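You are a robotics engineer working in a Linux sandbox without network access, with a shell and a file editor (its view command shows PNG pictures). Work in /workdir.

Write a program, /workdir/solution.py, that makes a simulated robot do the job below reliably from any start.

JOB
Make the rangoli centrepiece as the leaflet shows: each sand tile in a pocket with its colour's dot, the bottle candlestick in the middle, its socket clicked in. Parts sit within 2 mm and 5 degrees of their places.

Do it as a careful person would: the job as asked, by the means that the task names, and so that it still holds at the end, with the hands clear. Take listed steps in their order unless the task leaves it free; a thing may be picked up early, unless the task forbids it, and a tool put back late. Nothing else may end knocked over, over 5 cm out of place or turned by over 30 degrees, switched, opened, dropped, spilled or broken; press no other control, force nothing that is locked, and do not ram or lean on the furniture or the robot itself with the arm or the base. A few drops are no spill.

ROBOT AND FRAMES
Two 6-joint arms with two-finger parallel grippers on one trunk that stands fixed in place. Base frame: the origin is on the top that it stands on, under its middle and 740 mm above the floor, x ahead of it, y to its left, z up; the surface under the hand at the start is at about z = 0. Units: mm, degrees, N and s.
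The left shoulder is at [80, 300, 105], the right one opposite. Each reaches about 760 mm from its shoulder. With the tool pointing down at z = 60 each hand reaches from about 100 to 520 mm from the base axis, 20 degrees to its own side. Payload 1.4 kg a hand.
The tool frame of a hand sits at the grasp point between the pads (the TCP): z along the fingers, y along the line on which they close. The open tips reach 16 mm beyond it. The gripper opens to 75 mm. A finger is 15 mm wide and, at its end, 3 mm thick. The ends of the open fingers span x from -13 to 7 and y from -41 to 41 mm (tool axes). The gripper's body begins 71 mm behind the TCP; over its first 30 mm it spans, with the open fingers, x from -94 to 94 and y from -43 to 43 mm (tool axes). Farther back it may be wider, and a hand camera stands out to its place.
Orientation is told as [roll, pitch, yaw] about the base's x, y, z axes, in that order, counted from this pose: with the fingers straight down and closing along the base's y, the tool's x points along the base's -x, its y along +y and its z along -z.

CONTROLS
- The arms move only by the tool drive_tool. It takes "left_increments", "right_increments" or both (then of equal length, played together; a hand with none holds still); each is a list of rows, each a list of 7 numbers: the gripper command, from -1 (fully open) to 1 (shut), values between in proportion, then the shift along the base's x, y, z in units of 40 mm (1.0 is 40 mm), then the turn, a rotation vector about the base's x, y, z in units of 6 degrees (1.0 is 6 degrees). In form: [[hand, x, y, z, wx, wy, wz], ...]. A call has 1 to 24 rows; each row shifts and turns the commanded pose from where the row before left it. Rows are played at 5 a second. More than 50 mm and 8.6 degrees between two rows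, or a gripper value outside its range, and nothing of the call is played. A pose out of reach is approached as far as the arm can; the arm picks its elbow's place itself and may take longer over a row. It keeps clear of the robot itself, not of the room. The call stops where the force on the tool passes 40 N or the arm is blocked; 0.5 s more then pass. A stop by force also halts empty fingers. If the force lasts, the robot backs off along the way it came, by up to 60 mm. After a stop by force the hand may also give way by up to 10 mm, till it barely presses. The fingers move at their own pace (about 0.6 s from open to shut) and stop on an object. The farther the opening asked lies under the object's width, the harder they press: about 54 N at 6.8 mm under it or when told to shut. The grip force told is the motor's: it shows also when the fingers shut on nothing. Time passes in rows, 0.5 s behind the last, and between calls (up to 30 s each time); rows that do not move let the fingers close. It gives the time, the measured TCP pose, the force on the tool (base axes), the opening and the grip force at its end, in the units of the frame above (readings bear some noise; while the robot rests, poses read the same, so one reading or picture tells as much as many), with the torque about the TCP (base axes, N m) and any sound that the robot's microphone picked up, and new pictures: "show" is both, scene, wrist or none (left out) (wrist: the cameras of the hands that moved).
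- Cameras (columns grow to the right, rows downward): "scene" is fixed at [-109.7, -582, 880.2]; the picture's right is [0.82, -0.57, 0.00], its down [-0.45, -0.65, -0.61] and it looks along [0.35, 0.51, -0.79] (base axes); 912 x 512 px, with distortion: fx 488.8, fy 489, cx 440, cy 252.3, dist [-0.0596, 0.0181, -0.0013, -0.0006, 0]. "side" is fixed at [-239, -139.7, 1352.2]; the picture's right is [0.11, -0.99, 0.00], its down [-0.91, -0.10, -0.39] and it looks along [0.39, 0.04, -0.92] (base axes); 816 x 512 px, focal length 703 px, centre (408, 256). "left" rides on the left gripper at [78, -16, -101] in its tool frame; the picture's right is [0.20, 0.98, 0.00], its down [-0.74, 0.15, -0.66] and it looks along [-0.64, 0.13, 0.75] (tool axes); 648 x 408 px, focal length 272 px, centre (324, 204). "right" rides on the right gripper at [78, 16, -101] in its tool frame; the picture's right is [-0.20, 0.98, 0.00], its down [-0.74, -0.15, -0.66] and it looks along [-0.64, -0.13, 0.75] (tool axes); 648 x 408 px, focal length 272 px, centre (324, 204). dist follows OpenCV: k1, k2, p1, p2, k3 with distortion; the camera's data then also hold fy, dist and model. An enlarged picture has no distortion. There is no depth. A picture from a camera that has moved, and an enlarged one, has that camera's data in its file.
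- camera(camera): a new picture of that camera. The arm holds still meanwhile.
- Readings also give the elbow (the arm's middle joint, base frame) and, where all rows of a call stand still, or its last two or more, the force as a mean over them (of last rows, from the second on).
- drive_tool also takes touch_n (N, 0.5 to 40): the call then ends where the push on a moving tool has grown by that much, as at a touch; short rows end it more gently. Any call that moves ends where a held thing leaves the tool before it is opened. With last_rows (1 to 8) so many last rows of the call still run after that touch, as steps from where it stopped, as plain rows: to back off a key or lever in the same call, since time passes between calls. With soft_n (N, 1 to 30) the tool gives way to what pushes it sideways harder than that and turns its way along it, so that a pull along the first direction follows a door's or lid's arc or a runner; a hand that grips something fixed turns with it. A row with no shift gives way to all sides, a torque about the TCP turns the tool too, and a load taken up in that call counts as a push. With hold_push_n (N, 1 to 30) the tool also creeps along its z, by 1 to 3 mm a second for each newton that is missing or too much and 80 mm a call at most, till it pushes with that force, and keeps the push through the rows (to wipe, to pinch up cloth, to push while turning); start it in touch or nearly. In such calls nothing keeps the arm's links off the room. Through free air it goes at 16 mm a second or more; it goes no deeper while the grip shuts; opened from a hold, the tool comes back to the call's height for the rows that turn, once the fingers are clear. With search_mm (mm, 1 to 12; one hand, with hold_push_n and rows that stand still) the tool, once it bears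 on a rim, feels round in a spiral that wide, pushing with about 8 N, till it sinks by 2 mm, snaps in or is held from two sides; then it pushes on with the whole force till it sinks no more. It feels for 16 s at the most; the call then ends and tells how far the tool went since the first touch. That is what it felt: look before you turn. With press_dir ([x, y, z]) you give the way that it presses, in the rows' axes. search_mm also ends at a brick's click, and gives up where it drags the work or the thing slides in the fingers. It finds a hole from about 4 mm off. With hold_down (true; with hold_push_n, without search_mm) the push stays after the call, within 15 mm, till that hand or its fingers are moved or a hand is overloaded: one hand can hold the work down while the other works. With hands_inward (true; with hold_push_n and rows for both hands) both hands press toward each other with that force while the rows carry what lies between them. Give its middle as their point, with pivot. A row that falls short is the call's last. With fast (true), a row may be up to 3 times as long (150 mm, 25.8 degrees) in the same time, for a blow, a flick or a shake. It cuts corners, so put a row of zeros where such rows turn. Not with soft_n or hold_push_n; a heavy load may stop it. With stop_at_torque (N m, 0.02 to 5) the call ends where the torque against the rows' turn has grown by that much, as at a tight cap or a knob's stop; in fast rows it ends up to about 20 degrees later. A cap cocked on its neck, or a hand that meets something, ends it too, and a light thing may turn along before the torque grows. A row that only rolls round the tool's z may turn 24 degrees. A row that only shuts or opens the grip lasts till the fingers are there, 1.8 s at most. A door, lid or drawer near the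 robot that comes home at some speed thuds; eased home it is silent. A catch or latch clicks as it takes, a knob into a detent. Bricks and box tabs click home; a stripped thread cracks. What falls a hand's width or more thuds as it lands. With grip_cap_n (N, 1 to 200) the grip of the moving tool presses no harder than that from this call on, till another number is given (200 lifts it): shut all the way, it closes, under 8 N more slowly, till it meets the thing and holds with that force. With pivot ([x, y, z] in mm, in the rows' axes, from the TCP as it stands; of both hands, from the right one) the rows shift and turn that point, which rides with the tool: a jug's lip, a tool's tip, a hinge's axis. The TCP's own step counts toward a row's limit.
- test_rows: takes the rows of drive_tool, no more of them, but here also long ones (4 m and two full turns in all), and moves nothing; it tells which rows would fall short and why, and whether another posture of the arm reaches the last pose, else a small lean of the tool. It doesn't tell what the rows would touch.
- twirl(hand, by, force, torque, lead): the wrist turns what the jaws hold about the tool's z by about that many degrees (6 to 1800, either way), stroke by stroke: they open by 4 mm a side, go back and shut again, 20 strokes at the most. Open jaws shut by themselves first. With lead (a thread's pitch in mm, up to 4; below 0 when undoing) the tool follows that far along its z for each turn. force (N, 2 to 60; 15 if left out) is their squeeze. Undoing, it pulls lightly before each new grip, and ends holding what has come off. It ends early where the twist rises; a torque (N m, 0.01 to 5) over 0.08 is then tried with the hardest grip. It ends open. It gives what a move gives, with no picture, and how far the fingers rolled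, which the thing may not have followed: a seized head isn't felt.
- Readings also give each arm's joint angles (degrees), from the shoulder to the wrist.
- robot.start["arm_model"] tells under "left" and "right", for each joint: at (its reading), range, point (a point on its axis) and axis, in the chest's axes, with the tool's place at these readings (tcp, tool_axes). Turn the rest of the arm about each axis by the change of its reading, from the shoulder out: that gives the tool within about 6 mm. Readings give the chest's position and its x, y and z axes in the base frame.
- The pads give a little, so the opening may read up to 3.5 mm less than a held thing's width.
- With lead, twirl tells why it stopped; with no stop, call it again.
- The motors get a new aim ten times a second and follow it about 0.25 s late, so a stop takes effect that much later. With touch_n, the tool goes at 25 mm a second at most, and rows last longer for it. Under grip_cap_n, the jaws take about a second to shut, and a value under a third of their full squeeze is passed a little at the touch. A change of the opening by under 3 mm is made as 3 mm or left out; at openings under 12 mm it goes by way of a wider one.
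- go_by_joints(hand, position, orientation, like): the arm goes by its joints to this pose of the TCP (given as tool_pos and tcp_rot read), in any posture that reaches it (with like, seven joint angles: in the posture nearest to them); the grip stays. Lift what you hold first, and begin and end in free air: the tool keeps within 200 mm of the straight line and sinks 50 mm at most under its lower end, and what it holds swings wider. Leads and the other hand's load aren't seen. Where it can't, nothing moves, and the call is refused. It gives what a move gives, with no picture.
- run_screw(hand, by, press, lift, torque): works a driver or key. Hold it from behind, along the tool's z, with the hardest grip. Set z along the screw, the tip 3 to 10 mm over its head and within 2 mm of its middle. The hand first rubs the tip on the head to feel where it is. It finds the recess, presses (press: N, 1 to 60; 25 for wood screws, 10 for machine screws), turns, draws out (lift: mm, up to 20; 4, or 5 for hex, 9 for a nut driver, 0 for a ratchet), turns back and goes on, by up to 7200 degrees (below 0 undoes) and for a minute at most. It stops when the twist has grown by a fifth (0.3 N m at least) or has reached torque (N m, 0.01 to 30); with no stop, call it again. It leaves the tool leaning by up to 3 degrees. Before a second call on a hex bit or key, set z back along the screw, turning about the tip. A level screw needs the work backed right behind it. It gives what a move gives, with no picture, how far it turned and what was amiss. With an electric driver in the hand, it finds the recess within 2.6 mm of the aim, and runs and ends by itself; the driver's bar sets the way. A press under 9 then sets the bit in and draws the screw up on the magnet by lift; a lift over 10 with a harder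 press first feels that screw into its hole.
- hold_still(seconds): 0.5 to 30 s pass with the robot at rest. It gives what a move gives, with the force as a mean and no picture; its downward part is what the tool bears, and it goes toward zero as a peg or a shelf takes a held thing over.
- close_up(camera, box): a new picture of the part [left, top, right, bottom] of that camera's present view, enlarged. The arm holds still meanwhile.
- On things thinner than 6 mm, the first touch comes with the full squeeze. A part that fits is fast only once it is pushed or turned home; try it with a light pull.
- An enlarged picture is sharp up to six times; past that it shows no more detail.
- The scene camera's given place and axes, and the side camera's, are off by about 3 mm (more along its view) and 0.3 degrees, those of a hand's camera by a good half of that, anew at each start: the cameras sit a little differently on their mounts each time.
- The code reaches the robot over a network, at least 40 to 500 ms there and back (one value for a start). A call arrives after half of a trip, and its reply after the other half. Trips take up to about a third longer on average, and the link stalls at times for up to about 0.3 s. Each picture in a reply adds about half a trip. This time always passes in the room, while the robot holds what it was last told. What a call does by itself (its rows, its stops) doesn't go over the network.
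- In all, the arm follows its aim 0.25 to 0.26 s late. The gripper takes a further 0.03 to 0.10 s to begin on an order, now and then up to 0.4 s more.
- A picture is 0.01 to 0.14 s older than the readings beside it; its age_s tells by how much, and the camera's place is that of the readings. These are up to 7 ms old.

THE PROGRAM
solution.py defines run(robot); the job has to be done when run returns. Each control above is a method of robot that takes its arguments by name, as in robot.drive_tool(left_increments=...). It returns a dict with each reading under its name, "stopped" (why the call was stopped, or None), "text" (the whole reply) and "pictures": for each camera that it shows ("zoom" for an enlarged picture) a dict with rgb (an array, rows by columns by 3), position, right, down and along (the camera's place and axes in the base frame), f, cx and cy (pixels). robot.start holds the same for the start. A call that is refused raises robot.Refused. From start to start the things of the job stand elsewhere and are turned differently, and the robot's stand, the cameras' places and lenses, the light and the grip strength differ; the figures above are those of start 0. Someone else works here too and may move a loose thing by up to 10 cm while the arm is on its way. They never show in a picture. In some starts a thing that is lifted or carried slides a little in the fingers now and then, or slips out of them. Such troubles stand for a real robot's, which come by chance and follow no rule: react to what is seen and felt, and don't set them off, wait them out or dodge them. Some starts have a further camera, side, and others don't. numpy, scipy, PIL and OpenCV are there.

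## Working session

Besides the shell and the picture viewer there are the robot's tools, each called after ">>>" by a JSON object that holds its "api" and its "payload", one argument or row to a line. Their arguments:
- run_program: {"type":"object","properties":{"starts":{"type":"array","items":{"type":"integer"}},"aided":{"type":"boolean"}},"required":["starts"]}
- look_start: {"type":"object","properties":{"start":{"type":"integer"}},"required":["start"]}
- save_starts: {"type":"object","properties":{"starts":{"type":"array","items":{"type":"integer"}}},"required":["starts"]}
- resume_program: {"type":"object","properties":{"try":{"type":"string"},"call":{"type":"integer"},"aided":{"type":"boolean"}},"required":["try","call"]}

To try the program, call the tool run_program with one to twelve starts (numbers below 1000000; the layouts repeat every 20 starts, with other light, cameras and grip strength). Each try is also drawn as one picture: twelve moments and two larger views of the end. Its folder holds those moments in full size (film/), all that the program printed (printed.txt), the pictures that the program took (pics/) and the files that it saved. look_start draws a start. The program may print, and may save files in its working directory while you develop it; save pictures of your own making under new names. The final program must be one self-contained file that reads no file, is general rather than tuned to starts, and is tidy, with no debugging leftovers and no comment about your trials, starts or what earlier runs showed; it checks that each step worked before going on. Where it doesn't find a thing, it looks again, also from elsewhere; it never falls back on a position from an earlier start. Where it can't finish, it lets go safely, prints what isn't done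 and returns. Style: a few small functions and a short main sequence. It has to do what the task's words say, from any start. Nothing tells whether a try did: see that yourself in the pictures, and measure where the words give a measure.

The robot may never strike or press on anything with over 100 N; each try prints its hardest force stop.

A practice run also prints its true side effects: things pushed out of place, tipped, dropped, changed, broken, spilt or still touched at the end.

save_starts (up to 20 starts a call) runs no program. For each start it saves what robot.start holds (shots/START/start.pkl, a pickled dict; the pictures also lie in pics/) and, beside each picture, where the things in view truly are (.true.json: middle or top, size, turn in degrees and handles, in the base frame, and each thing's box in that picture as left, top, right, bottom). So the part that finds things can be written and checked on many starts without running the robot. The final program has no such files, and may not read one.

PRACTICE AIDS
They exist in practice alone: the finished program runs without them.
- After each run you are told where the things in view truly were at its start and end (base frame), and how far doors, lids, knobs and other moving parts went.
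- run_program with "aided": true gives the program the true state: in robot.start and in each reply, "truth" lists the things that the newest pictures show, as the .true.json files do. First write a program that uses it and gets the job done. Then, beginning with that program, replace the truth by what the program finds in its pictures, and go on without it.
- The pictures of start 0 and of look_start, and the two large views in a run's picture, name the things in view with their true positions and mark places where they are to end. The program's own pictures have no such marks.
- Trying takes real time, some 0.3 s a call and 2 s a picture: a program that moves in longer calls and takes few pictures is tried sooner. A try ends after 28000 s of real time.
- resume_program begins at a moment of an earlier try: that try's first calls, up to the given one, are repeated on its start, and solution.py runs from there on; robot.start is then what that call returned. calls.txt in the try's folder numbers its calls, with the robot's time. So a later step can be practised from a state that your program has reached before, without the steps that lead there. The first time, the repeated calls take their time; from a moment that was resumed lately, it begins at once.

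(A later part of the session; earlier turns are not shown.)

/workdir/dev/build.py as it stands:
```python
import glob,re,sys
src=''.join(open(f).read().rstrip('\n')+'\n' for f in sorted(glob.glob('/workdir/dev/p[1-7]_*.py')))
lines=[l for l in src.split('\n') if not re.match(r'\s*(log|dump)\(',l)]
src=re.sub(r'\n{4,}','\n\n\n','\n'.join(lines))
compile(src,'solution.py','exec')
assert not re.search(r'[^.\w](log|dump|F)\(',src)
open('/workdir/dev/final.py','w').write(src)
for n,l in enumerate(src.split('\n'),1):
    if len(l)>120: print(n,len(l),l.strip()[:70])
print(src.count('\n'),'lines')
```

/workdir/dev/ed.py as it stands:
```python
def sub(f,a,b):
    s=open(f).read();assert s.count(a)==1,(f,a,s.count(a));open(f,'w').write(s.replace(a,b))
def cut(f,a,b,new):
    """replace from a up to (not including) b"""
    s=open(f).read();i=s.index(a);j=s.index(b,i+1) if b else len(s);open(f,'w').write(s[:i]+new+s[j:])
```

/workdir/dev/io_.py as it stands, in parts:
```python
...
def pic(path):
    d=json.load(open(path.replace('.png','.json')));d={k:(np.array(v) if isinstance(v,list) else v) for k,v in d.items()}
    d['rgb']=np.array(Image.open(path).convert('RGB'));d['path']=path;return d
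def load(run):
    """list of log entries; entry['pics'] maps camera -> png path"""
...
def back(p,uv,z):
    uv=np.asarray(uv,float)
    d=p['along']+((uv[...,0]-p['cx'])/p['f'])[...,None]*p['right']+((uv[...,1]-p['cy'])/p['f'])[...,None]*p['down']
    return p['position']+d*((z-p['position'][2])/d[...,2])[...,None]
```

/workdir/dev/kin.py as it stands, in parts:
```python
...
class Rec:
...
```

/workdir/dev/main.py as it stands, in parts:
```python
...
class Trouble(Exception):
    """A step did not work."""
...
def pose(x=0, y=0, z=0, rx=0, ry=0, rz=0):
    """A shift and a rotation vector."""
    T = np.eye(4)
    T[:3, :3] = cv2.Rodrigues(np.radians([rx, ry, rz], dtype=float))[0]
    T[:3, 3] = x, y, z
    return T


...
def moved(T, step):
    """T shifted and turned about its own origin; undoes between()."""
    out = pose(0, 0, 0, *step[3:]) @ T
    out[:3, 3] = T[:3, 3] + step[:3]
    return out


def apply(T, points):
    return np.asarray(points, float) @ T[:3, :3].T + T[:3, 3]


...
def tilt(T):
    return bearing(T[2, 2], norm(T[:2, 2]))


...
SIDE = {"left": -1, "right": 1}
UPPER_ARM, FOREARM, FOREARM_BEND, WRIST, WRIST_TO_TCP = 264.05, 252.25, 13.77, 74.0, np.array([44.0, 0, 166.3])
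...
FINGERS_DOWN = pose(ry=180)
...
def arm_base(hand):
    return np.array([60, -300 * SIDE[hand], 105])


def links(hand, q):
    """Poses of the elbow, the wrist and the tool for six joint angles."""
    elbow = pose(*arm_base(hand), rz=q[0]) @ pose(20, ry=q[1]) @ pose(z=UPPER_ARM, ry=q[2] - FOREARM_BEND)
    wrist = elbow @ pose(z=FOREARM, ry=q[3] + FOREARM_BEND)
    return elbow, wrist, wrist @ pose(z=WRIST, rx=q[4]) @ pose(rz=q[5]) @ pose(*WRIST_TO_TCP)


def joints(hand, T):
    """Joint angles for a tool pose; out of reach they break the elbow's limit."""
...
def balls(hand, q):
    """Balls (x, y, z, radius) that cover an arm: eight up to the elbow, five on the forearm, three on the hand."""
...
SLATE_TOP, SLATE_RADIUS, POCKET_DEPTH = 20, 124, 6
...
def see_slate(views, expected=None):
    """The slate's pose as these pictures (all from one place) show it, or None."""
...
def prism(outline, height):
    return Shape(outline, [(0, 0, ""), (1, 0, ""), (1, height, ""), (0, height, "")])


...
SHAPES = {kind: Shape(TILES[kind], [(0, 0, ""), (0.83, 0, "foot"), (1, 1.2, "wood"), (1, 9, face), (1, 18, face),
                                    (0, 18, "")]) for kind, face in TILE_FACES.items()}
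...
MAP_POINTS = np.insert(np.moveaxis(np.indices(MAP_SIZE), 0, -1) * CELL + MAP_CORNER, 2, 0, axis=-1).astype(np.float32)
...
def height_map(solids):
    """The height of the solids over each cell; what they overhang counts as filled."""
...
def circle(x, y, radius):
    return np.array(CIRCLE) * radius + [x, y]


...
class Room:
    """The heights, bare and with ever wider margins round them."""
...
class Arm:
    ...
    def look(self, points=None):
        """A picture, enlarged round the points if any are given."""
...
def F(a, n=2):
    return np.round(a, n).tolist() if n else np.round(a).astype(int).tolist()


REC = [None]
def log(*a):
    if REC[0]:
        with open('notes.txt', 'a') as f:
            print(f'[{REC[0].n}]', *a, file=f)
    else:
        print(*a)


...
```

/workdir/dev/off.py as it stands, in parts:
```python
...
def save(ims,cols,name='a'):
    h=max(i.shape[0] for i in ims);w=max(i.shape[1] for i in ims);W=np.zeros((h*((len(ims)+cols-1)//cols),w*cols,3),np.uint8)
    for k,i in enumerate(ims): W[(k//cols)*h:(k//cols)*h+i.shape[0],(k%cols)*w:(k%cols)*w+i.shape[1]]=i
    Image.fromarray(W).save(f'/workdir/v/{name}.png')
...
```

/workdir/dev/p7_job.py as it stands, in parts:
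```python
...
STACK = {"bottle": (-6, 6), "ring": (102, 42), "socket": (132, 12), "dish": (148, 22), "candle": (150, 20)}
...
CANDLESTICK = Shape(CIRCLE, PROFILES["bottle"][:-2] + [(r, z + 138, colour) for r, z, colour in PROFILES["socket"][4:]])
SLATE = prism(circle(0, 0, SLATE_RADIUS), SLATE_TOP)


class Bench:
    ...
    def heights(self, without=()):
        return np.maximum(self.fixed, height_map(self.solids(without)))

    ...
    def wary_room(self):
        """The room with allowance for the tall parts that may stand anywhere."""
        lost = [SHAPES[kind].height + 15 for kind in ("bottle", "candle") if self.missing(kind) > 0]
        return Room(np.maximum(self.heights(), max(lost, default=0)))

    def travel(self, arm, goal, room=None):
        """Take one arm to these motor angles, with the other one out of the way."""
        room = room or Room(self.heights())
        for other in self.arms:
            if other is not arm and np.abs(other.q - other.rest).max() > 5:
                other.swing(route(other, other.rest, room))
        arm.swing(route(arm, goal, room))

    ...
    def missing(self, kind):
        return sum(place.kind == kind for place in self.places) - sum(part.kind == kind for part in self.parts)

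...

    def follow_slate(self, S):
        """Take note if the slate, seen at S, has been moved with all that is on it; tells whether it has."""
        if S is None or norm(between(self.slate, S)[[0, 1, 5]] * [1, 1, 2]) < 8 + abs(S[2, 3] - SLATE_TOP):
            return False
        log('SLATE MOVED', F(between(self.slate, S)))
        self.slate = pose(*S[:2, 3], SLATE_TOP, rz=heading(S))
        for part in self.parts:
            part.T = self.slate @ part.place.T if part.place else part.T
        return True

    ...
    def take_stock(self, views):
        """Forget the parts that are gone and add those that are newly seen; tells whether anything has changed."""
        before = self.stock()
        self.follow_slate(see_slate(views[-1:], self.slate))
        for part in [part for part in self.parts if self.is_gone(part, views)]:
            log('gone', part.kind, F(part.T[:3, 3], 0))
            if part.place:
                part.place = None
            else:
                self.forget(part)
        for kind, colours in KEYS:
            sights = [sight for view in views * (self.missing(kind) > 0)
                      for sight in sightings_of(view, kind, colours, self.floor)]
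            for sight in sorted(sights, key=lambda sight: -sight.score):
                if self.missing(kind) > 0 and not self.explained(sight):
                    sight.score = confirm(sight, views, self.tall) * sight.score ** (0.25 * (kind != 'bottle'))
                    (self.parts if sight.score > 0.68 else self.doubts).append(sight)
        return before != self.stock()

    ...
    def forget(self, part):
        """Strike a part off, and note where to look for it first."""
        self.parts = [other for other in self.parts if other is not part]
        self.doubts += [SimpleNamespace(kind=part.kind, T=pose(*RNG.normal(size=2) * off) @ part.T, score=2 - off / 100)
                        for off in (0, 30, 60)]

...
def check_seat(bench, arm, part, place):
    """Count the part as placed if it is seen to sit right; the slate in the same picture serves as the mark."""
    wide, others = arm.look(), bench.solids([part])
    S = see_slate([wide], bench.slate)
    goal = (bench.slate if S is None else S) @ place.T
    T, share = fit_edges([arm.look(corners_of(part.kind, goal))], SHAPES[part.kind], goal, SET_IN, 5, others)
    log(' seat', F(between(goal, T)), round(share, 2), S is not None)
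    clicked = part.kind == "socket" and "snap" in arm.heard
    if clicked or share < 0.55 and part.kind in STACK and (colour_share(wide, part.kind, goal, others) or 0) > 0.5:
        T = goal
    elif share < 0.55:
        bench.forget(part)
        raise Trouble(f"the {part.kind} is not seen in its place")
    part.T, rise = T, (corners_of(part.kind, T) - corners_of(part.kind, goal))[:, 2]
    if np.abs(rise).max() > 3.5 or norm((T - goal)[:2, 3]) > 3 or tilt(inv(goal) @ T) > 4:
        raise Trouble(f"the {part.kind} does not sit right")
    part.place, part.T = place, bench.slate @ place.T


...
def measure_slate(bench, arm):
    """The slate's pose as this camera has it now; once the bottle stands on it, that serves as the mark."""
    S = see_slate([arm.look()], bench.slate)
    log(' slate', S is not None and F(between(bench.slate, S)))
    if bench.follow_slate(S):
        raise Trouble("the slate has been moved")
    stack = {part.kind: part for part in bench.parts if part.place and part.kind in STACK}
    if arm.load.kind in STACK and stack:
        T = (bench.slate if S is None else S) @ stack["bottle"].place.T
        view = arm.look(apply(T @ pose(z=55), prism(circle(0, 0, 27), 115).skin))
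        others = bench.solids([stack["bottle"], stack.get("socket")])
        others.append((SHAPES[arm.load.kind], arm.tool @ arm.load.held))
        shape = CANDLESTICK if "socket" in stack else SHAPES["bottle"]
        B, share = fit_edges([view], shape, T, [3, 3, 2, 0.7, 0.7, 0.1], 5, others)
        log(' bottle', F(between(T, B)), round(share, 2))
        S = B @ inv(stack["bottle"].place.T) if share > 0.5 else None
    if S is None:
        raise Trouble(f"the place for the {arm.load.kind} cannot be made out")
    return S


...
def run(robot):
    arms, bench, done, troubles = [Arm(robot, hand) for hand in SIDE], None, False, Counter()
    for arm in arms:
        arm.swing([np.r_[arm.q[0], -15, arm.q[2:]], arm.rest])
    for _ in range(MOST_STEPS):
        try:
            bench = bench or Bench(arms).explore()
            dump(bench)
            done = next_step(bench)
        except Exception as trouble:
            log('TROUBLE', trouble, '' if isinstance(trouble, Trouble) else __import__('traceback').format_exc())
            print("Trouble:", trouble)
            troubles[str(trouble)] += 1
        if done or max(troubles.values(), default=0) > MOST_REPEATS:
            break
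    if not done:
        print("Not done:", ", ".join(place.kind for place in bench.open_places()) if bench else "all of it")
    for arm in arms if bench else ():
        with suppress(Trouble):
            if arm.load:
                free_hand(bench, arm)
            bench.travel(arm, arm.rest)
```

```bash
cd /workdir/dev; python - <<'E'
from ed import *
f='p7_job.py'
sub(f,'''        """The room with allowance for the tall parts that may stand anywhere."""
        lost = [SHAPES[kind].height + 15 for kind in ("bottle", "candle") if self.missing(kind) > 0]
        return Room(np.maximum(self.heights(), max(lost, default=0)))
''','''        """The room with allowance for lost parts, which may stand anywhere, also on the candlestick."""
        lost = [kind for kind in STACK if self.missing(kind) > 0]
        tallest = max((SHAPES[kind].height + 15 for kind in lost if kind in ("bottle", "candle")), default=0)
        columns = [(COLUMN, self.slate)] if lost and any(part.place for part in self.parts) else []
        return Room(np.maximum(self.heights(), height_map(columns)).clip(tallest))
''')
sub(f,'''SLATE = prism(circle(0, 0, SLATE_RADIUS), SLATE_TOP)
''','''SLATE, COLUMN = prism(circle(0, 0, SLATE_RADIUS), SLATE_TOP), prism(circle(0, 0, 30), 240)
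''')
sub(f,'''    def follow_slate(self, S):
''','''    def slate_in(self, view):
        """The slate's pose as this picture has it; None unless it is level, as a fit to a few dots may not be."""
        S = see_slate([view], self.slate)
        return S if S is not None and tilt(S) < 1.2 else None

    def follow_slate(self, S):
''')
sub(f,"self.follow_slate(see_slate(views[-1:], self.slate))","self.follow_slate(self.slate_in(views[-1]))")
sub(f,"    S = see_slate([wide], bench.slate)\n","    S = bench.slate_in(wide)\n")
sub(f,"    S = see_slate([arm.look()], bench.slate)\n","    S = bench.slate_in(arm.look())\n")
sub(f,'''    elif share < 0.55:
        bench.forget(part)
''','''    elif share < 0.55:
''')
sub(f,"            bench.travel(arm, arm.rest)","            bench.travel(arm, arm.rest, bench.wary_room())")
E
grep -n "see_slate" p*.py; python -c "import off"; python build.py
```

```text
p2_vis.py:132:def see_slate(views, expected=None):
p7_job.py:117:            S = see_slate([view], self.slate)
p7_job.py:144:        S = see_slate([view], self.slate)
1471 lines
```

```bash
cd /workdir/dev; cat > wrapper_lost.py <<'E'
import os,sys,traceback,time,json,pickle
os.environ['OMP_NUM_THREADS']=os.environ['OPENBLAS_NUM_THREADS']='1'
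sys.path.insert(0,'/workdir/dev')
import main
from kin import Rec
from collections import Counter
_cs=main.check_seat;C=Counter()
def check_seat(bench,arm,part,place):
    C[part.kind]+=1
    if part.kind in('ring','dish','candle','bottle','socket','red petal','white diamond') and C[part.kind]==1:
        raise main.Trouble('forced unseen '+part.kind)
    _cs(bench,arm,part,place)
    if part.kind=='candle' and C[part.kind]==2:
        bench.forget(part);main.MOST_REPEATS=1
        raise main.Trouble('forced lost candle')
main.check_seat=check_seat
def run(robot):
    main.REC[0]=robot=Rec(robot)
    try: main.run(robot)
    except Exception:
        main.log(traceback.format_exc());print('CRASH',traceback.format_exc()[-200:])
    main.log('cpu',time.process_time())
E
cp wrapper_lost.py ../solution.py
```

```text
(no output)
```

>>> {"api": "run_program", "payload": {
  "starts": [901,517]
}}

```text
start 901: the program ran to its end; ended at 2346 s after 984 calls; force stops 0; side effects: none; picture: runs/036_start901/film.png
truly, at the start (base frame, mm): rangoli slate middle [244.0, -106.0, 10.0], turned 88.0 degrees; red petal tile middle [180.0, 122.0, 9.0], turned -98.0 degrees; yellow petal tile middle [349.0, 161.0, 15.0], turned 172.0 degrees; red petal tile middle [441.0, 219.0, 15.0], turned 9.0 degrees; yellow petal tile middle [266.0, 115.0, 15.0], turned 127.0 degrees; red petal tile middle [349.0, 277.0, 15.0], turned 9.0 degrees; yellow petal tile middle [412.0, 92.0, 15.0], turned -124.0 degrees; blue diamond tile middle [339.0, 78.0, 15.0], turned -173.0 degrees; white diamond tile middle [257.0, 277.0, 15.0], turned 6.0 degrees; blue diamond tile middle [470.0, 7.0, 9.0], turned 100.0 degrees; white diamond tile middle [194.0, 193.0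, 9.0], turned 60.0 degrees; blue diamond tile middle [349.0, 219.0, 15.0], turned 6.0 degrees; white diamond tile middle [441.0, 277.0, 15.0], turned -4.0 degrees; striped stubby bottle middle [497.0, -390.0, 75.0], turned -123.0 degrees; orange neck ring middle [266.0, -357.0, 12.0], turned 23.0 degrees; drip dish middle [230.0, -464.0, 12.0], turned -165.0 degrees
truly, at the end (base frame, mm): rangoli slate middle [244.0, -106.0, 10.0], turned 88.0 degrees; red petal tile middle [276.0, -167.0, 23.0], turned -62.0 degrees; yellow petal tile middle [207.0, -165.0, 23.0], turned -122.0 degrees; red petal tile middle [174.0, -103.0, 23.0], turned 178.0 degrees; yellow petal tile middle [211.0, -44.0, 23.0], turned 118.0 degrees; red petal tile middle [281.0, -47.0, 23.0], turned 58.0 degrees; yellow petal tile middle [314.0, -109.0, 23.0], turned -2.0 degrees; blue diamond tile middle [324.0, -157.0, 23.0], turned 148.0 degrees; white diamond tile middle [240.0, -201.0, 23.0], turned -92.0 degrees; blue diamond tile middle [160.0, -151.0, 23.0], turned 28.0 degrees; white diamond tile middle [328.0, -61.0, 23.0], turned 27.0 degrees; blue diamond tile middle [247.0, -12.0, 23.0], turned -92.0 degrees; white diamond tile middle [164.0, -55.0, 23.0], turned -32.0 degrees; striped stubby bottle middle [244.0, -106.0, 89.0], turned -66.0 degrees; orange neck ring middle [244.0, -107.0, 128.0], turned 88.0 degrees; drip dish middle [244.0, -106.0, 174.0], turned -107.0 degrees
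Trouble: forced unseen red petal
Trouble: forced unseen white diamond
Trouble: forced unseen bottle
Trouble: forced unseen ring
Trouble: forced unseen socket
Trouble: forced unseen dish
Trouble: forced unseen candle
Trouble: not found: candle
Trouble: something has been moved
Trouble: not found: candle
Not done: candle

start 517: the program ran to its end; ended at 1157 s after 598 calls; force stops 1, the hardest at 40 N; side effects: none; picture: runs/036_start517/film.png
truly, at the start (base frame, mm): rangoli slate middle [231.0, 91.0, 10.0], turned 87.0 degrees; red petal tile middle [222.0, 411.0, 15.0], turned -2.0 degrees; yellow petal tile middle [320.0, 363.0, 15.0], turned 178.0 degrees; red petal tile middle [405.0, 430.0, 15.0], turned 15.0 degrees; yellow petal tile middle [234.0, 296.0, 15.0], turned -178.0 degrees; red petal tile middle [308.0, 478.0, 15.0], turned 15.0 degrees; yellow petal tile middle [417.0, 314.0, 15.0], turned -2.0 degrees; blue diamond tile middle [325.0, 305.0, 15.0], turned 9.0 degrees; white diamond tile middle [207.0, 472.0, 15.0], turned -23.0 degrees; blue diamond tile middle [411.0, 372.0, 15.0], turned 12.0 degrees; white diamond tile middle [228.0, 354.0, 15.0], turned 9.0 degrees; blue diamond tile middle [314.0, 421.0, 15.0], turned 12.0 degrees; white diamond tile middle [489.0, 206.0, 9.0], turned -93.0 degrees; striped stubby bottle middle [311.0, -134.0, 81.0], turned -87.0 degrees; orange neck ring middle [470.0, -192.0, 6.0], turned 77.0 degrees; drip dish middle [197.0, -255.0, 12.0], turned -87.0 degrees
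truly, at the end (base frame, mm): rangoli slate middle [231.0, 92.0, 10.0], turned 87.0 degrees; red petal tile middle [269.0, 150.0, 23.0], turned 57.0 degrees; yellow petal tile middle [200.0, 154.0, 23.0], turned 118.0 degrees; red petal tile middle [162.0, 95.0, 23.0], turned 177.0 degrees; yellow petal tile middle [193.0, 33.0, 23.0], turned -123.0 degrees; red petal tile middle [263.0, 29.0, 23.0], turned -62.0 degrees; yellow petal tile middle [301.0, 88.0, 23.0], turned -2.0 degrees; blue diamond tile middle [311.0, 40.0, 23.0], turned -33.0 degrees; white diamond tile middle [226.0, -3.0, 23.0], turned -93.0 degrees; blue diamond tile middle [147.0, 49.0, 23.0], turned -153.0 degrees; white diamond tile middle [152.0, 144.0, 23.0], turned -33.0 degrees; blue diamond tile middle [236.0, 187.0, 23.0], turned -93.0 degrees; white diamond tile middle [316.0, 135.0, 23.0], turned 27.0 degrees; striped stubby bottle middle [232.0, 91.0, 89.0], turned -46.0 degrees; orange neck ring middle [232.0, 91.0, 128.0], turned 132.0 degrees; drip dish middle [232.0, 91.0, 174.0], turned 44.0 degrees
Trouble: forced unseen red petal
Trouble: forced unseen white diamond
Trouble: forced unseen bottle
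Trouble: forced unseen ring
Trouble: forced unseen socket
Trouble: forced unseen dish
Trouble: forced unseen candle
Trouble: the right arm was stopped: stopped in row 23 (right hand): the force on the tool passed its limit at 40 N (the readings are from after the stop); the commanded pose is now the measured one
Trouble: there is no clear way for the right arm
Trouble: there is no clear way for the right arm
Not done: candle
```

```bash
cd /workdir; tail -22 runs/036_start517/notes.txt | cut -c1-220; grep -A2 "forced" runs/036_start901/notes.txt | cut -c1-120 | head -40; ls runs/036_start517/pics | sort -n | tail -8
```

```text
[598] search ['candle'] [496, 198, 0]
[598] search ['candle'] [368, -210, 0]
[598] search ['candle'] [370, -294, 0]
[598] search ['candle'] [364, -126, 0]
[598] search ['candle'] [536, -94, 0]
[598] search ['candle'] [428, -32, 0]
[598] search ['candle'] [348, 90, 0]
[598] TROUBLE there is no clear way for the right arm 
[598] search ['candle'] [76, 634, 0]
[598] search ['candle'] [480, 510, 0]
[598] search ['candle'] [488, 418, 0]
[598] search ['candle'] [494, 326, 0]
[598] search ['candle'] [460, -210, 0]
[598] search ['candle'] [496, 198, 0]
[598] search ['candle'] [368, -210, 0]
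[598] search ['candle'] [370, -294, 0]
[598] search ['candle'] [364, -126, 0]
[598] search ['candle'] [536, -94, 0]
[598] search ['candle'] [428, -32, 0]
[598] search ['candle'] [348, 90, 0]
[598] TROUBLE there is no clear way for the right arm 
[598] cpu 196.291980164
[142] TROUBLE forced unseen red petal 
[147]  seat [-0.14, 0.2, 0.04, -0.26, 0.42, -0.53] 0.99 True
[147] MOVE red petal left [445, 211, 6] -> home [173, -108, 14] 5.1 3 [-10, 41, 70, 71, -1, -19] [-80, 32, 82, 67, -1, 1
--
[296] TROUBLE forced unseen white diamond 
[301]  seat [0.79, 1.2, 7.65, 6.5, -6.48, -0.6] 0.87 True
[301] MOVE white diamond right [165, -60, 21] -> home [238, -207, 14] 5.6 11 [54, 1, 122, 52, -9, 59] [8, -7, 133, 57, -
--
[488] TROUBLE forced unseen bottle 
[491]  seat [-0.48, -0.98, 0.27, -0.17, 0.05, 0.05] 0.73 True
[491] MOVE ring right [260, -364, 6] -> home [243, -112, 122] 4.2 4 [-18, -9, 135, 44, 1, 14] [46, -2, 101, 70, -1, 7]
--
[521] TROUBLE forced unseen ring 
[524]  seat [0.13, -0.63, 0.31, 0.36, -1.15, -0.05] 0.94 True
[524] MOVE socket right [364, -500, 6] -> home [243, -112, 152] 3.2 5 [-33, 13, 108, 38, -2, 0] [46, -9, 97, 71, 0, 7]
--
[557] TROUBLE forced unseen socket 
[561]  seat [-0.06, 0.02, -2.02, -0.06, 0.3, 0.03] 0.72 True
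[561] MOVE dish right [223, -470, 6] -> home [243, -112, 168] 5.1 5 [-49, -10, 135, 40, -15, -45] [45, -9, 98, 71, -6, -
--
[588] TROUBLE forced unseen dish 
[591]  seat [-0.47, -0.21, 0.4, -0.03, -0.16, 0.07] 0.76 True
[591] MOVE candle right [301, -476, 6] -> home [243, -112, 170] 3.7 6 [-36, -9, 127, 33, -3, -3] [46, -13, 92, 72, 0, 7]
--
[617] TROUBLE forced unseen candle 
[620]  seat [0.22, -0.88, -2.49, -0.05, -0.31, -0.06] 0.56 False
[620] search ['candle'] [243, -112, 170]
644_right.json
644_right.png
646_right.json
646_right.png
648_right.json
648_right.png
650_right.json
650_right.png
```

View /workdir/runs/036_start517/film.png

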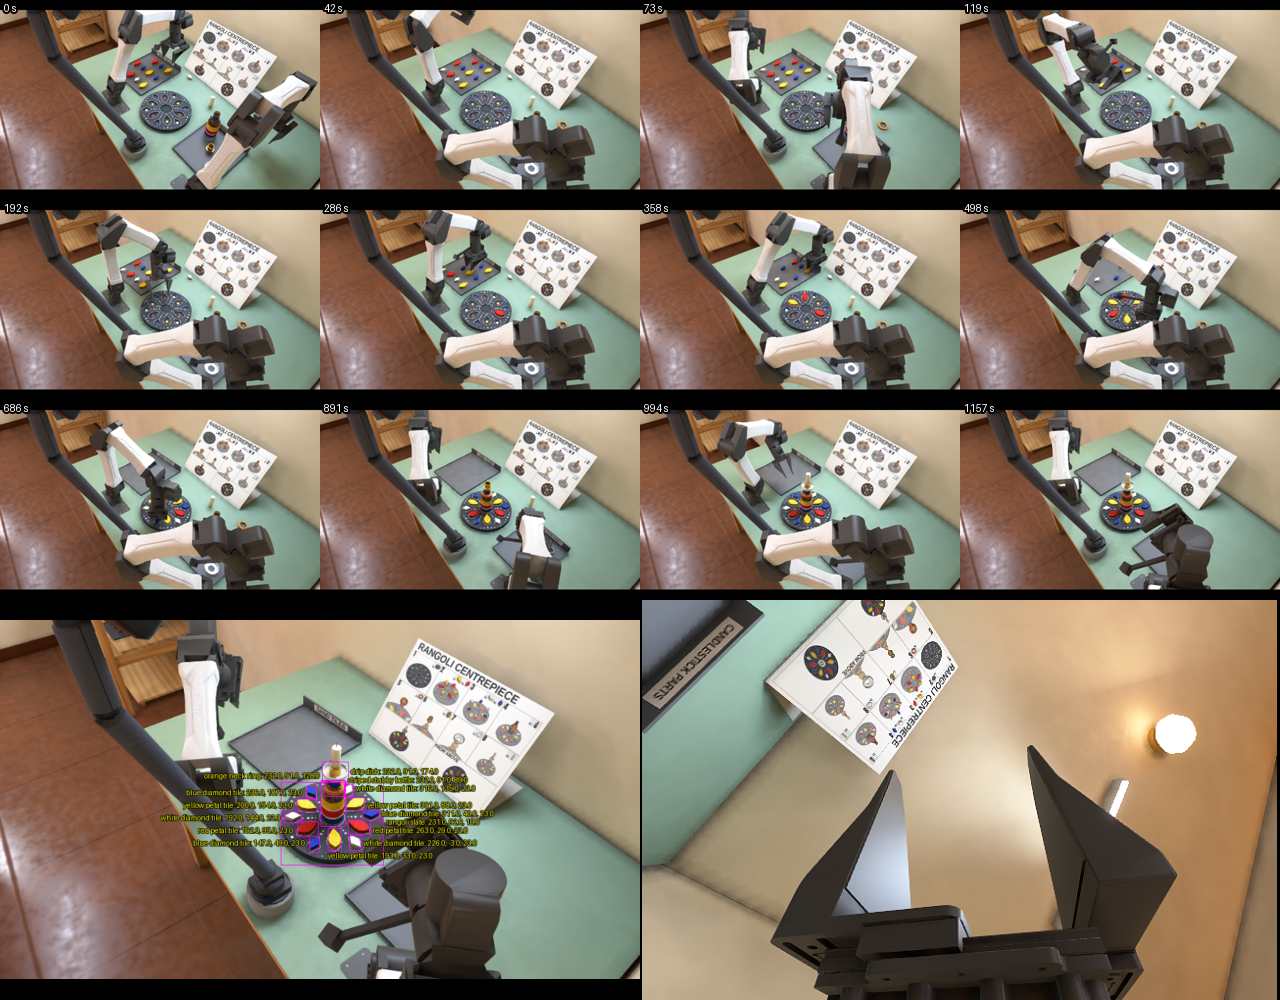

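```bash
cd /workdir/dev; python - <<'E'
from off import *
L=load('036_start517')
for e in L[-9:]:
    r=e['r'];kw=e['kw']
    if 'right_increments' in kw:
        print(e['n'],len(kw['right_increments']),r.get('right_joint angles'),r.get('right_tool_pos'),r.get('right_tcp_rot'),r.get('right_force'),(r.get('stopped') or '')[:50])
    else: print(e['n'],kw)
e=L[-1];print({k:v for k,v in e['r'].items() if k=='text'})
# commanded path of the last call
prev=[x for x in L[:-1] if 'right_tool_pos' in x['r']][-1]['r']
ro,pi,ya=prev['right_tcp_rot'];T=pose(*prev['right_tool_pos'],rz=ya)@pose(ry=pi)@pose(rx=ro)@FINGERS_DOWN
for row in e['kw']['right_increments']:
    T=moved(T,np.array(row[1:])*[40,40,40,6,6,6]);print(F(joints('right',T),0),F(T[:3,3],0))
E
grep -n "TROUBLE\|search" /workdir/runs/036_start517/notes.txt | sed -n 7,22p | cut -c1-100
```

```text
590 18 [-45.3, -15.3, 0.0, 60.3, 83.9, 69.8, 89.7] [304.7, -407.0, 439.9] [52.8, 12.3, -119.1] [-0.1, 0.2, 2.4] 
591 {'camera': 'right'}
592 13 [-10.0, -29.9, 0.0, 89.9, 83.9, 69.9, 90.3] [271.4, -237.0, 334.9] [37.7, 16.3, -88.0] [0.0, -0.9, 2.4] 
593 {'camera': 'right'}
594 12 [24.7, -15.2, 0.0, 60.3, 83.9, 69.8, 89.7] [245.0, -106.6, 439.7] [52.8, 12.3, -49.2] [-0.7, 0.1, -2.3] 
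595 {'camera': 'right'}
596 18 [60.3, -10.1, 0.0, 60.1, 83.9, 70.3, 90.3] [113.1, -9.4, 418.8] [47.8, 13.8, -15.4] [1.3, 0.4, 3.0] 
597 {'camera': 'right'}
598 24 [44.4, -66.1, 0.0, 96.5, 71.5, 83.8, 42.9] [80.2, -213.5, 373.5] [73.3, -44.5, -27.4] [-8.7, 11.3, -0.8] stopped in row 23 (right hand): the force on the t
{'text': "time_s: 1157.3\nleft_tool_pos: [134.3, 375.7, 217.9]\nleft_tcp_rot: [-0.1, -39.7, 45.6]\nleft_force: [1.2, -0.4, 0.0]\nleft_torque: [-0.01, 0.0, 0.01]\nleft_width: 33.4\nleft_grip_force: 0.1\nleft_joint angles: [-45.7, -54.9, 0.0, 115.0, 80.2, 89.8, 0.0]\nleft_elbow: [-77.0, 160.0, 257.1]\nright_tool_pos: [80.2, -213.5, 373.5]\nright_tcp_rot: [73.3, -44.5, -27.4]\nright_force: [-8.7, 11.3, -0.8]\nright_torque: [-0.03, 0.0, -0.03]\nright_width: 69.7\nright_grip_force: 0.1\nright_joint angles: [44.4, -66.1, 0.0, 96.5, 71.5, 83.8, 42.9]\nright_elbow: [-98.0, -455.0, 212.0]\nright joints allow a turn about the tool's z of: [70.0, -150.0]\nthe right forearm leant on something, up to 39 N\nchest position: [-0.0, -0.0, 105.1]\nchest axes: [[1.0, 0.0001, 0.0], [-0.0001, 1.0, -0.0001], [0.0, 0.0001, 1.0]]\nhardest press of base, trunk or arm so far: 37 N\nstops so far: 1, the hardest at 40 N\nstopped in row 23 (right hand): the force on the tool passed its limit at 40 N (the readings are from after the stop); the commanded pose is now the measured one"}
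[57, -14, 60, 83, -22, 89] [113, -28, 438]
[54, -17, 60, 83, -24, 88] [111, -48, 457]
[51, -20, 59, 82, -26, 87] [105, -67, 473]
[48, -24, 59, 82, -28, 85] [97, -87, 488]
[44, -27, 58, 81, -30, 84] [86, -105, 501]
[41, -30, 58, 81, -32, 83] [73, -123, 512]
[-142, -16, 62, 210, 34, -99] [57, -139, 520]
[-145, -12, 63, 210, 36, -100] [38, -153, 527]
[-149, -9, 64, 210, 38, -101] [18, -165, 531]
[-152, -6, 65, 210, 40, -102] [-4, -175, 533]
[-155, -3, 65, 210, 42, -104] [-27, -182, 533]
[-158, 0, 66, 210, 44, -105] [-51, -186, 530]
[-161, 4, 67, 210, 47, -106] [-75, -188, 524]
[-158, 1, 71, 207, 42, -110] [-56, -194, 514]
[-155, -2, 74, 203, 37, -114] [-36, -199, 501]
[-152, -5, 78, 200, 32, -117] [-17, -203, 486]
[-148, -8, 82, 196, 27, -121] [2, -206, 469]
[-145, -11, 87, 192, 23, -125] [20, -209, 450]
[-142, -14, 91, 188, 18, -128] [37, -211, 430]
[-138, -17, 95, 185, 13, -132] [54, -212, 409]
[-135, -20, 99, 181, 8, -136] [69, -214, 386]
[-132, -24, 104, 177, 4, -139] [84, -215, 363]
[-129, -27, 108, 173, -1, -143] [97, -216, 339]
[-125, -30, 113, 169, -6, -147] [109, -218, 315]
221:[529] TROUBLE forced unseen candle 
223:[533] search ['candle'] [234, 87, 170]
224:[535] search ['candle'] [220, 88, 170]
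225:[537] search ['candle'] [249, 107, 170]
226:[539] search ['candle'] [76, 634, 0]
227:[542] search ['candle'] [480, 510, 0]
228:[544] search ['candle'] [488, 418, 0]
229:[546] search ['candle'] [494, 326, 0]
230:[549] search ['candle'] [460, -210, 0]
231:[554] search ['candle'] [496, 198, 0]
232:[558] search ['candle'] [368, -210, 0]
233:[561] search ['candle'] [370, -294, 0]
234:[564] search ['candle'] [364, -126, 0]
235:[598] TROUBLE the right arm was stopped: stopped in row 23 (right hand): the force on the tool p
236:[598] search ['candle'] [76, 634, 0]
237:[598] search ['candle'] [480, 510, 0]
```

```bash
cd /workdir/dev; python - <<'E'
from off import *
ims=[];
for s in (17,1,0,10):
    for f in sorted(glob.glob(f'/workdir/shots/{s}/pics/*.png')):
        p=pic(f)
        if 'side' in f or 'scene' in f: print(f,p['position'])
for f in sorted(glob.glob('/workdir/runs/036_start517/pics/000_*.png')):
    p=pic(f);print(f,p['position'])
    if 'side' in f or 'scene' in f: ims.append(p['rgb'])
ims.append(pic('/workdir/start0/pics/000_side.png')['rgb'])
save(ims,2)
E
```

```text
/workdir/shots/17/pics/000_scene.png [-149.5 -412.3  842.6]
/workdir/shots/17/pics/000_side.png [ 382.3  319.8 1429.9]
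/workdir/shots/1/pics/000_scene.png [-102.8 1587.  1485.1]
/workdir/shots/1/pics/000_side.png [-170.3 -113.2 1374.7]
/workdir/shots/0/pics/000_scene.png [-109.7 -582.   880.2]
/workdir/shots/0/pics/000_side.png [-239.  -139.7 1352.2]
/workdir/shots/10/pics/000_scene.png [ 613.7 -521.4  902.6]
/workdir/shots/10/pics/000_side.png [  65.6  169.6 1020.3]
/workdir/runs/036_start517/pics/000_left.png [320.3 281.8 234. ]
/workdir/runs/036_start517/pics/000_right.png [ 321.1 -282.1  231.6]
/workdir/runs/036_start517/pics/000_scene.png [-190.8 -420.9  809.1]
/workdir/runs/036_start517/pics/000_side.png [ 320.3 -105.5 1079.8]
```

View /workdir/v/a.png

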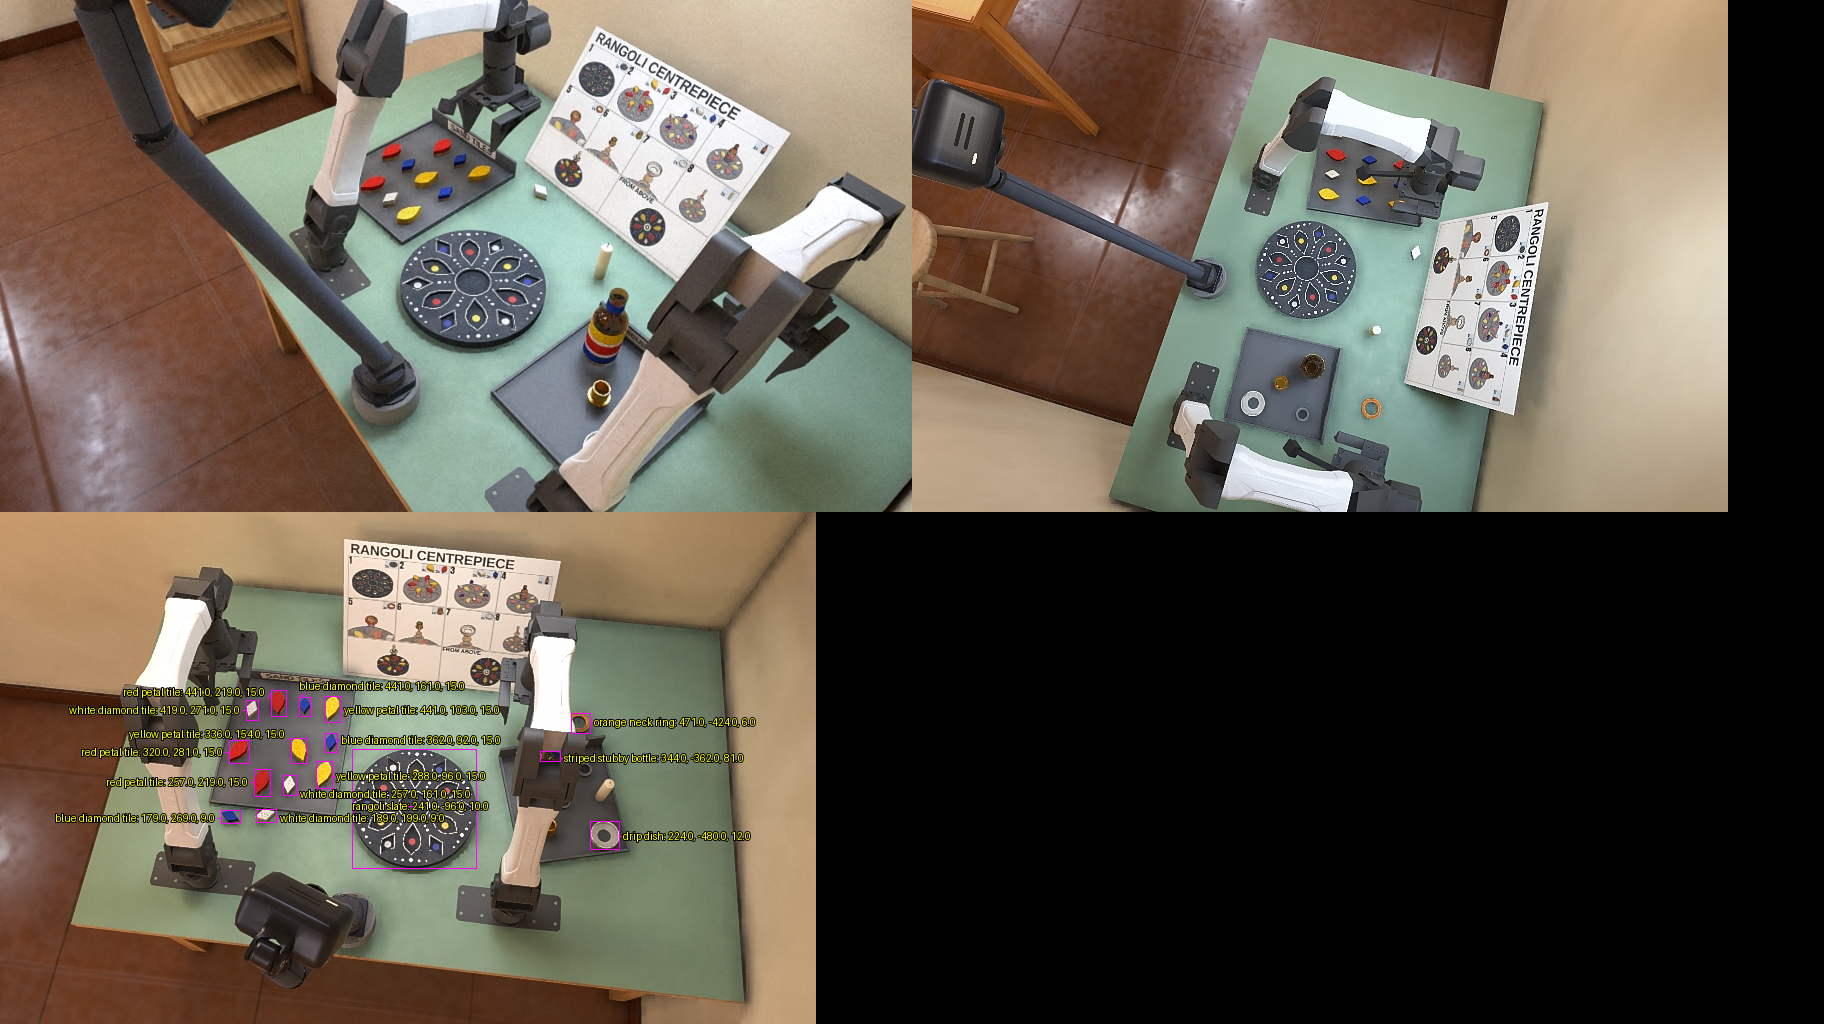

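```bash
cd /workdir/dev; python - <<'E'
from off import *
from io_ import back,proj
import pickle
p=pic('/workdir/runs/036_start517/pics/000_side.png')
for uv in [(1109-912,498),(1270-912,38),(1543-912,102),(1473-912,511),(1140-912,427)]: print(uv,back(p,uv,0))
print('floor edge',back(p,(0,367),-740),back(p,(1135-912,425),-740))
b=pickle.load(open(sorted(glob.glob('/workdir/runs/036_start517/bench*.pkl'))[0],'rb'));print(b.arms[0].walls)
x,y,_=MAP_POINTS[b.table].T;print(y.min(),y.max())
L=load('036_start517');e=L[-1]['r'];print(e['right_elbow'])
q=np.array([44.4,-66.1,96.5,71.5,83.8-90,42.9]);print(F(balls('right',q),0)); print(F(links('right',q)[2][:3,3],0))
q[4]=83.8-90
E
```

```text
(197, 498) [ -58.75 -535.34    0.  ]
(358, 38) [-63.38 729.59   0.  ]
(631, 102) [737.54 734.52   0.  ]
(561, 511) [ 744.53 -339.85    0.  ]
(228, 427) [ -45.36 -374.03    0.  ]
floor edge [-1278.2   -591.43  -740.  ] [-317.79 -556.36 -740.  ]
(np.float32(758.0), -650, np.float32(710.0))
-536.0 710.0
[-98.0, -455.0, 212.0]
[[60, -300, 45, 52], [60, -300, 105, 52], [74, -286, 105, 36], [46, -314, 123, 36], [17, -342, 141, 36], [-12, -370, 158, 36], [-41, -399, 176, 36], [-69, -427, 194, 36], [-98, -455, 212, 58], [-85, -442, 272, 58], [-72, -430, 333, 58], [-60, -417, 393, 58], [-47, -404, 454, 58], [17, -342, 517, 48], [72, -264, 410, 76], [-51, -269, 355, 30]]
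[80, -213, 373]
```

```bash
cd /workdir/dev; python - <<'E'
from off import *
import pickle
seen={}
for d in sorted(glob.glob('/workdir/runs/0[23]*')):
    fs=sorted(glob.glob(d+'/bench*.pkl'),key=lambda f:int(f.split('bench')[-1][:-4]))
    if not fs or int(os.path.basename(d)[:3])<26: continue
    try: b=pickle.load(open(fs[0],'rb'))
    except Exception as e: continue
    x,y,_=MAP_POINTS[b.table].T
    L=[json.loads(l) for l in open(d+'/log.jsonl')]
    ext=[0,0,0,0]
    for e in L:
        for h in SIDE:
            j=e['r'].get(h+'_joint angles')
            if j:
                q=np.array([j[0],j[1],j[3],j[4],j[5]-90,j[6]]);B=balls(h,q)[8:]
                ext=[min(ext[0],(B[:,1]-B[:,3]).min()),max(ext[1],(B[:,1]+B[:,3]).max()),min(ext[2],q[1]),0]
    s=int(d.split('start')[1]);seen.setdefault(s%20,[]).append((int(y.min()),int(y.max()),int(b.arms[0].walls[0]),F(ext[:2],0),int(b.slate[1,3])))
for k in sorted(seen): print(k,seen[k][:4])
E
```

```text
0 [(-722, 518, 730, [-580, 875], -95), (-724, 518, 730, [-580, 875], -96)]
1 [(-738, 510, 740, [-581, 888], -112), (-738, 510, 738, [-581, 876], -112), (-738, 508, 740, [-738, 861], -112)]
2 [(-670, 570, 738, [-554, 805], -51), (-670, 582, 742, [-533, 806], -51), (-670, 574, 738, [-533, 829], -51), (-672, 572, 738, [-533, 805], -51)]
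4 [(-718, 524, 738, [-695, 881], -98)]
5 [(-676, 564, 734, [-539, 844], -47), (-676, 564, 734, [-534, 851], -46), (-676, 562, 732, [-532, 850], -46)]
6 [(-688, 564, 736, [-533, 864], -62)]
7 [(-800, 430, 758, [-695, 883], -219), (-800, 428, 758, [-681, 885], -220)]
8 [(-800, 410, 740, [-683, 898], -222), (-800, 412, 736, [-681, 895], -221)]
9 [(-714, 536, 758, [-578, 905], -104)]
10 [(-720, 536, 758, [-547, 890], -111), (-722, 536, 758, [-693, 887], -111), (-718, 536, 758, [-550, 895], -72), (-722, 540, 758, [-550, 889], -112)]
11 [(-720, 526, 694, [-560, 879], -95)]
12 [(-730, 516, 686, [-555, 870], -106), (-732, 516, 684, [-557, 874], -106)]
13 [(-676, 574, 740, [-533, 882], -70)]
14 [(-744, 512, 758, [-595, 867], -116)]
16 [(-732, 514, 724, [-603, 881], -109)]
17 [(-536, 710, 758, [-533, 874], 87)]
18 [(-626, 616, 742, [-533, 855], -18), (-622, 618, 742, [-533, 876], -18)]
19 [(-636, 610, 758, [-535, 808], -6)]
```

```bash
cd /workdir/dev; python - <<'E'
from off import *
import pickle
seen={}
for d in sorted(glob.glob('/workdir/runs/0[23]*')):
    fs=sorted(glob.glob(d+'/bench*.pkl'),key=lambda f:int(f.split('bench')[-1][:-4]))
    if not fs or not 26<=int(os.path.basename(d)[:3])<36: continue
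    b=pickle.load(open(fs[0],'rb'))
    x,y,_=MAP_POINTS[b.table].T
    L=[json.loads(l) for l in open(d+'/log.jsonl')]
    ext=[0,0];near=999;last={}
    for e in L:
        for h in SIDE:
            r=e['r']
            if h+'_increments' in e.get('kw',{}) and h in last:
                T=last[h]
                for row in e['kw'][h+'_increments']:
                    T=moved(T,np.array(row[1:])*[40,40,40,6,6,6]);q=joints(h,T);B=balls(h,q)[8:]
                    ext=[min(ext[0],(B[:,1]-B[:,3]).min()),max(ext[1],(B[:,1]+B[:,3]).max())]
                    w=apply(T,-WRIST_TO_TCP)-arm_base(h);near=min(near,np.hypot(*w[:2]))
            if h+'_tool_pos' in r:
                ro,pi,ya=r[h+'_tcp_rot'];last[h]=pose(*r[h+'_tool_pos'],rz=ya)@pose(ry=pi)@pose(rx=ro)@FINGERS_DOWN
    s=int(d.split('start')[1]);seen.setdefault((s%20,int(y.min())//10*10,int(y.max())//10*10),[]).append((*F(ext,0),int(near)))
for k in sorted(seen): print(k,seen[k][:6])
E
```

```text
(0, -730, 510) [(-580, 534, 19), (-579, 534, 20)]
(1, -740, 510) [(-580, 534, 32), (-580, 534, 30)]
(2, -680, 570) [(-534, 534, 31)]
(2, -670, 570) [(-554, 534, 18), (-533, 534, 31), (-534, 534, 31)]
(2, -670, 580) [(-534, 534, 31)]
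(4, -720, 520) [(-700, 534, 0)]
(5, -680, 560) [(-541, 534, 19), (-534, 534, 33), (-533, 533, 19)]
(6, -690, 560) [(-533, 534, 31)]
(7, -800, 420) [(-681, 534, 32)]
(7, -800, 430) [(-694, 534, 6)]
(8, -800, 410) [(-683, 534, 1), (-681, 534, 6)]
(9, -720, 530) [(-577, 534, 13)]
(10, -730, 530) [(-715, 533, 1), (-717, 533, 5), (-685, 533, 5), (-549, 534, 9)]
(10, -730, 540) [(-549, 533, 7)]
(10, -720, 530) [(-567, 534, 6), (-550, 534, 5), (-544, 534, 8), (-549, 533, 7), (-548, 533, 7)]
(11, -720, 520) [(-567, 533, 19)]
(12, -740, 510) [(-557, 534, 3)]
(12, -730, 510) [(-555, 534, 31)]
(13, -680, 570) [(-534, 533, 18)]
(14, -750, 510) [(-595, 534, 19)]
(16, -740, 510) [(-603, 533, 33)]
(18, -630, 610) [(-534, 533, 0), (-534, 533, 19)]
(19, -640, 610) [(-533, 534, 29)]
```

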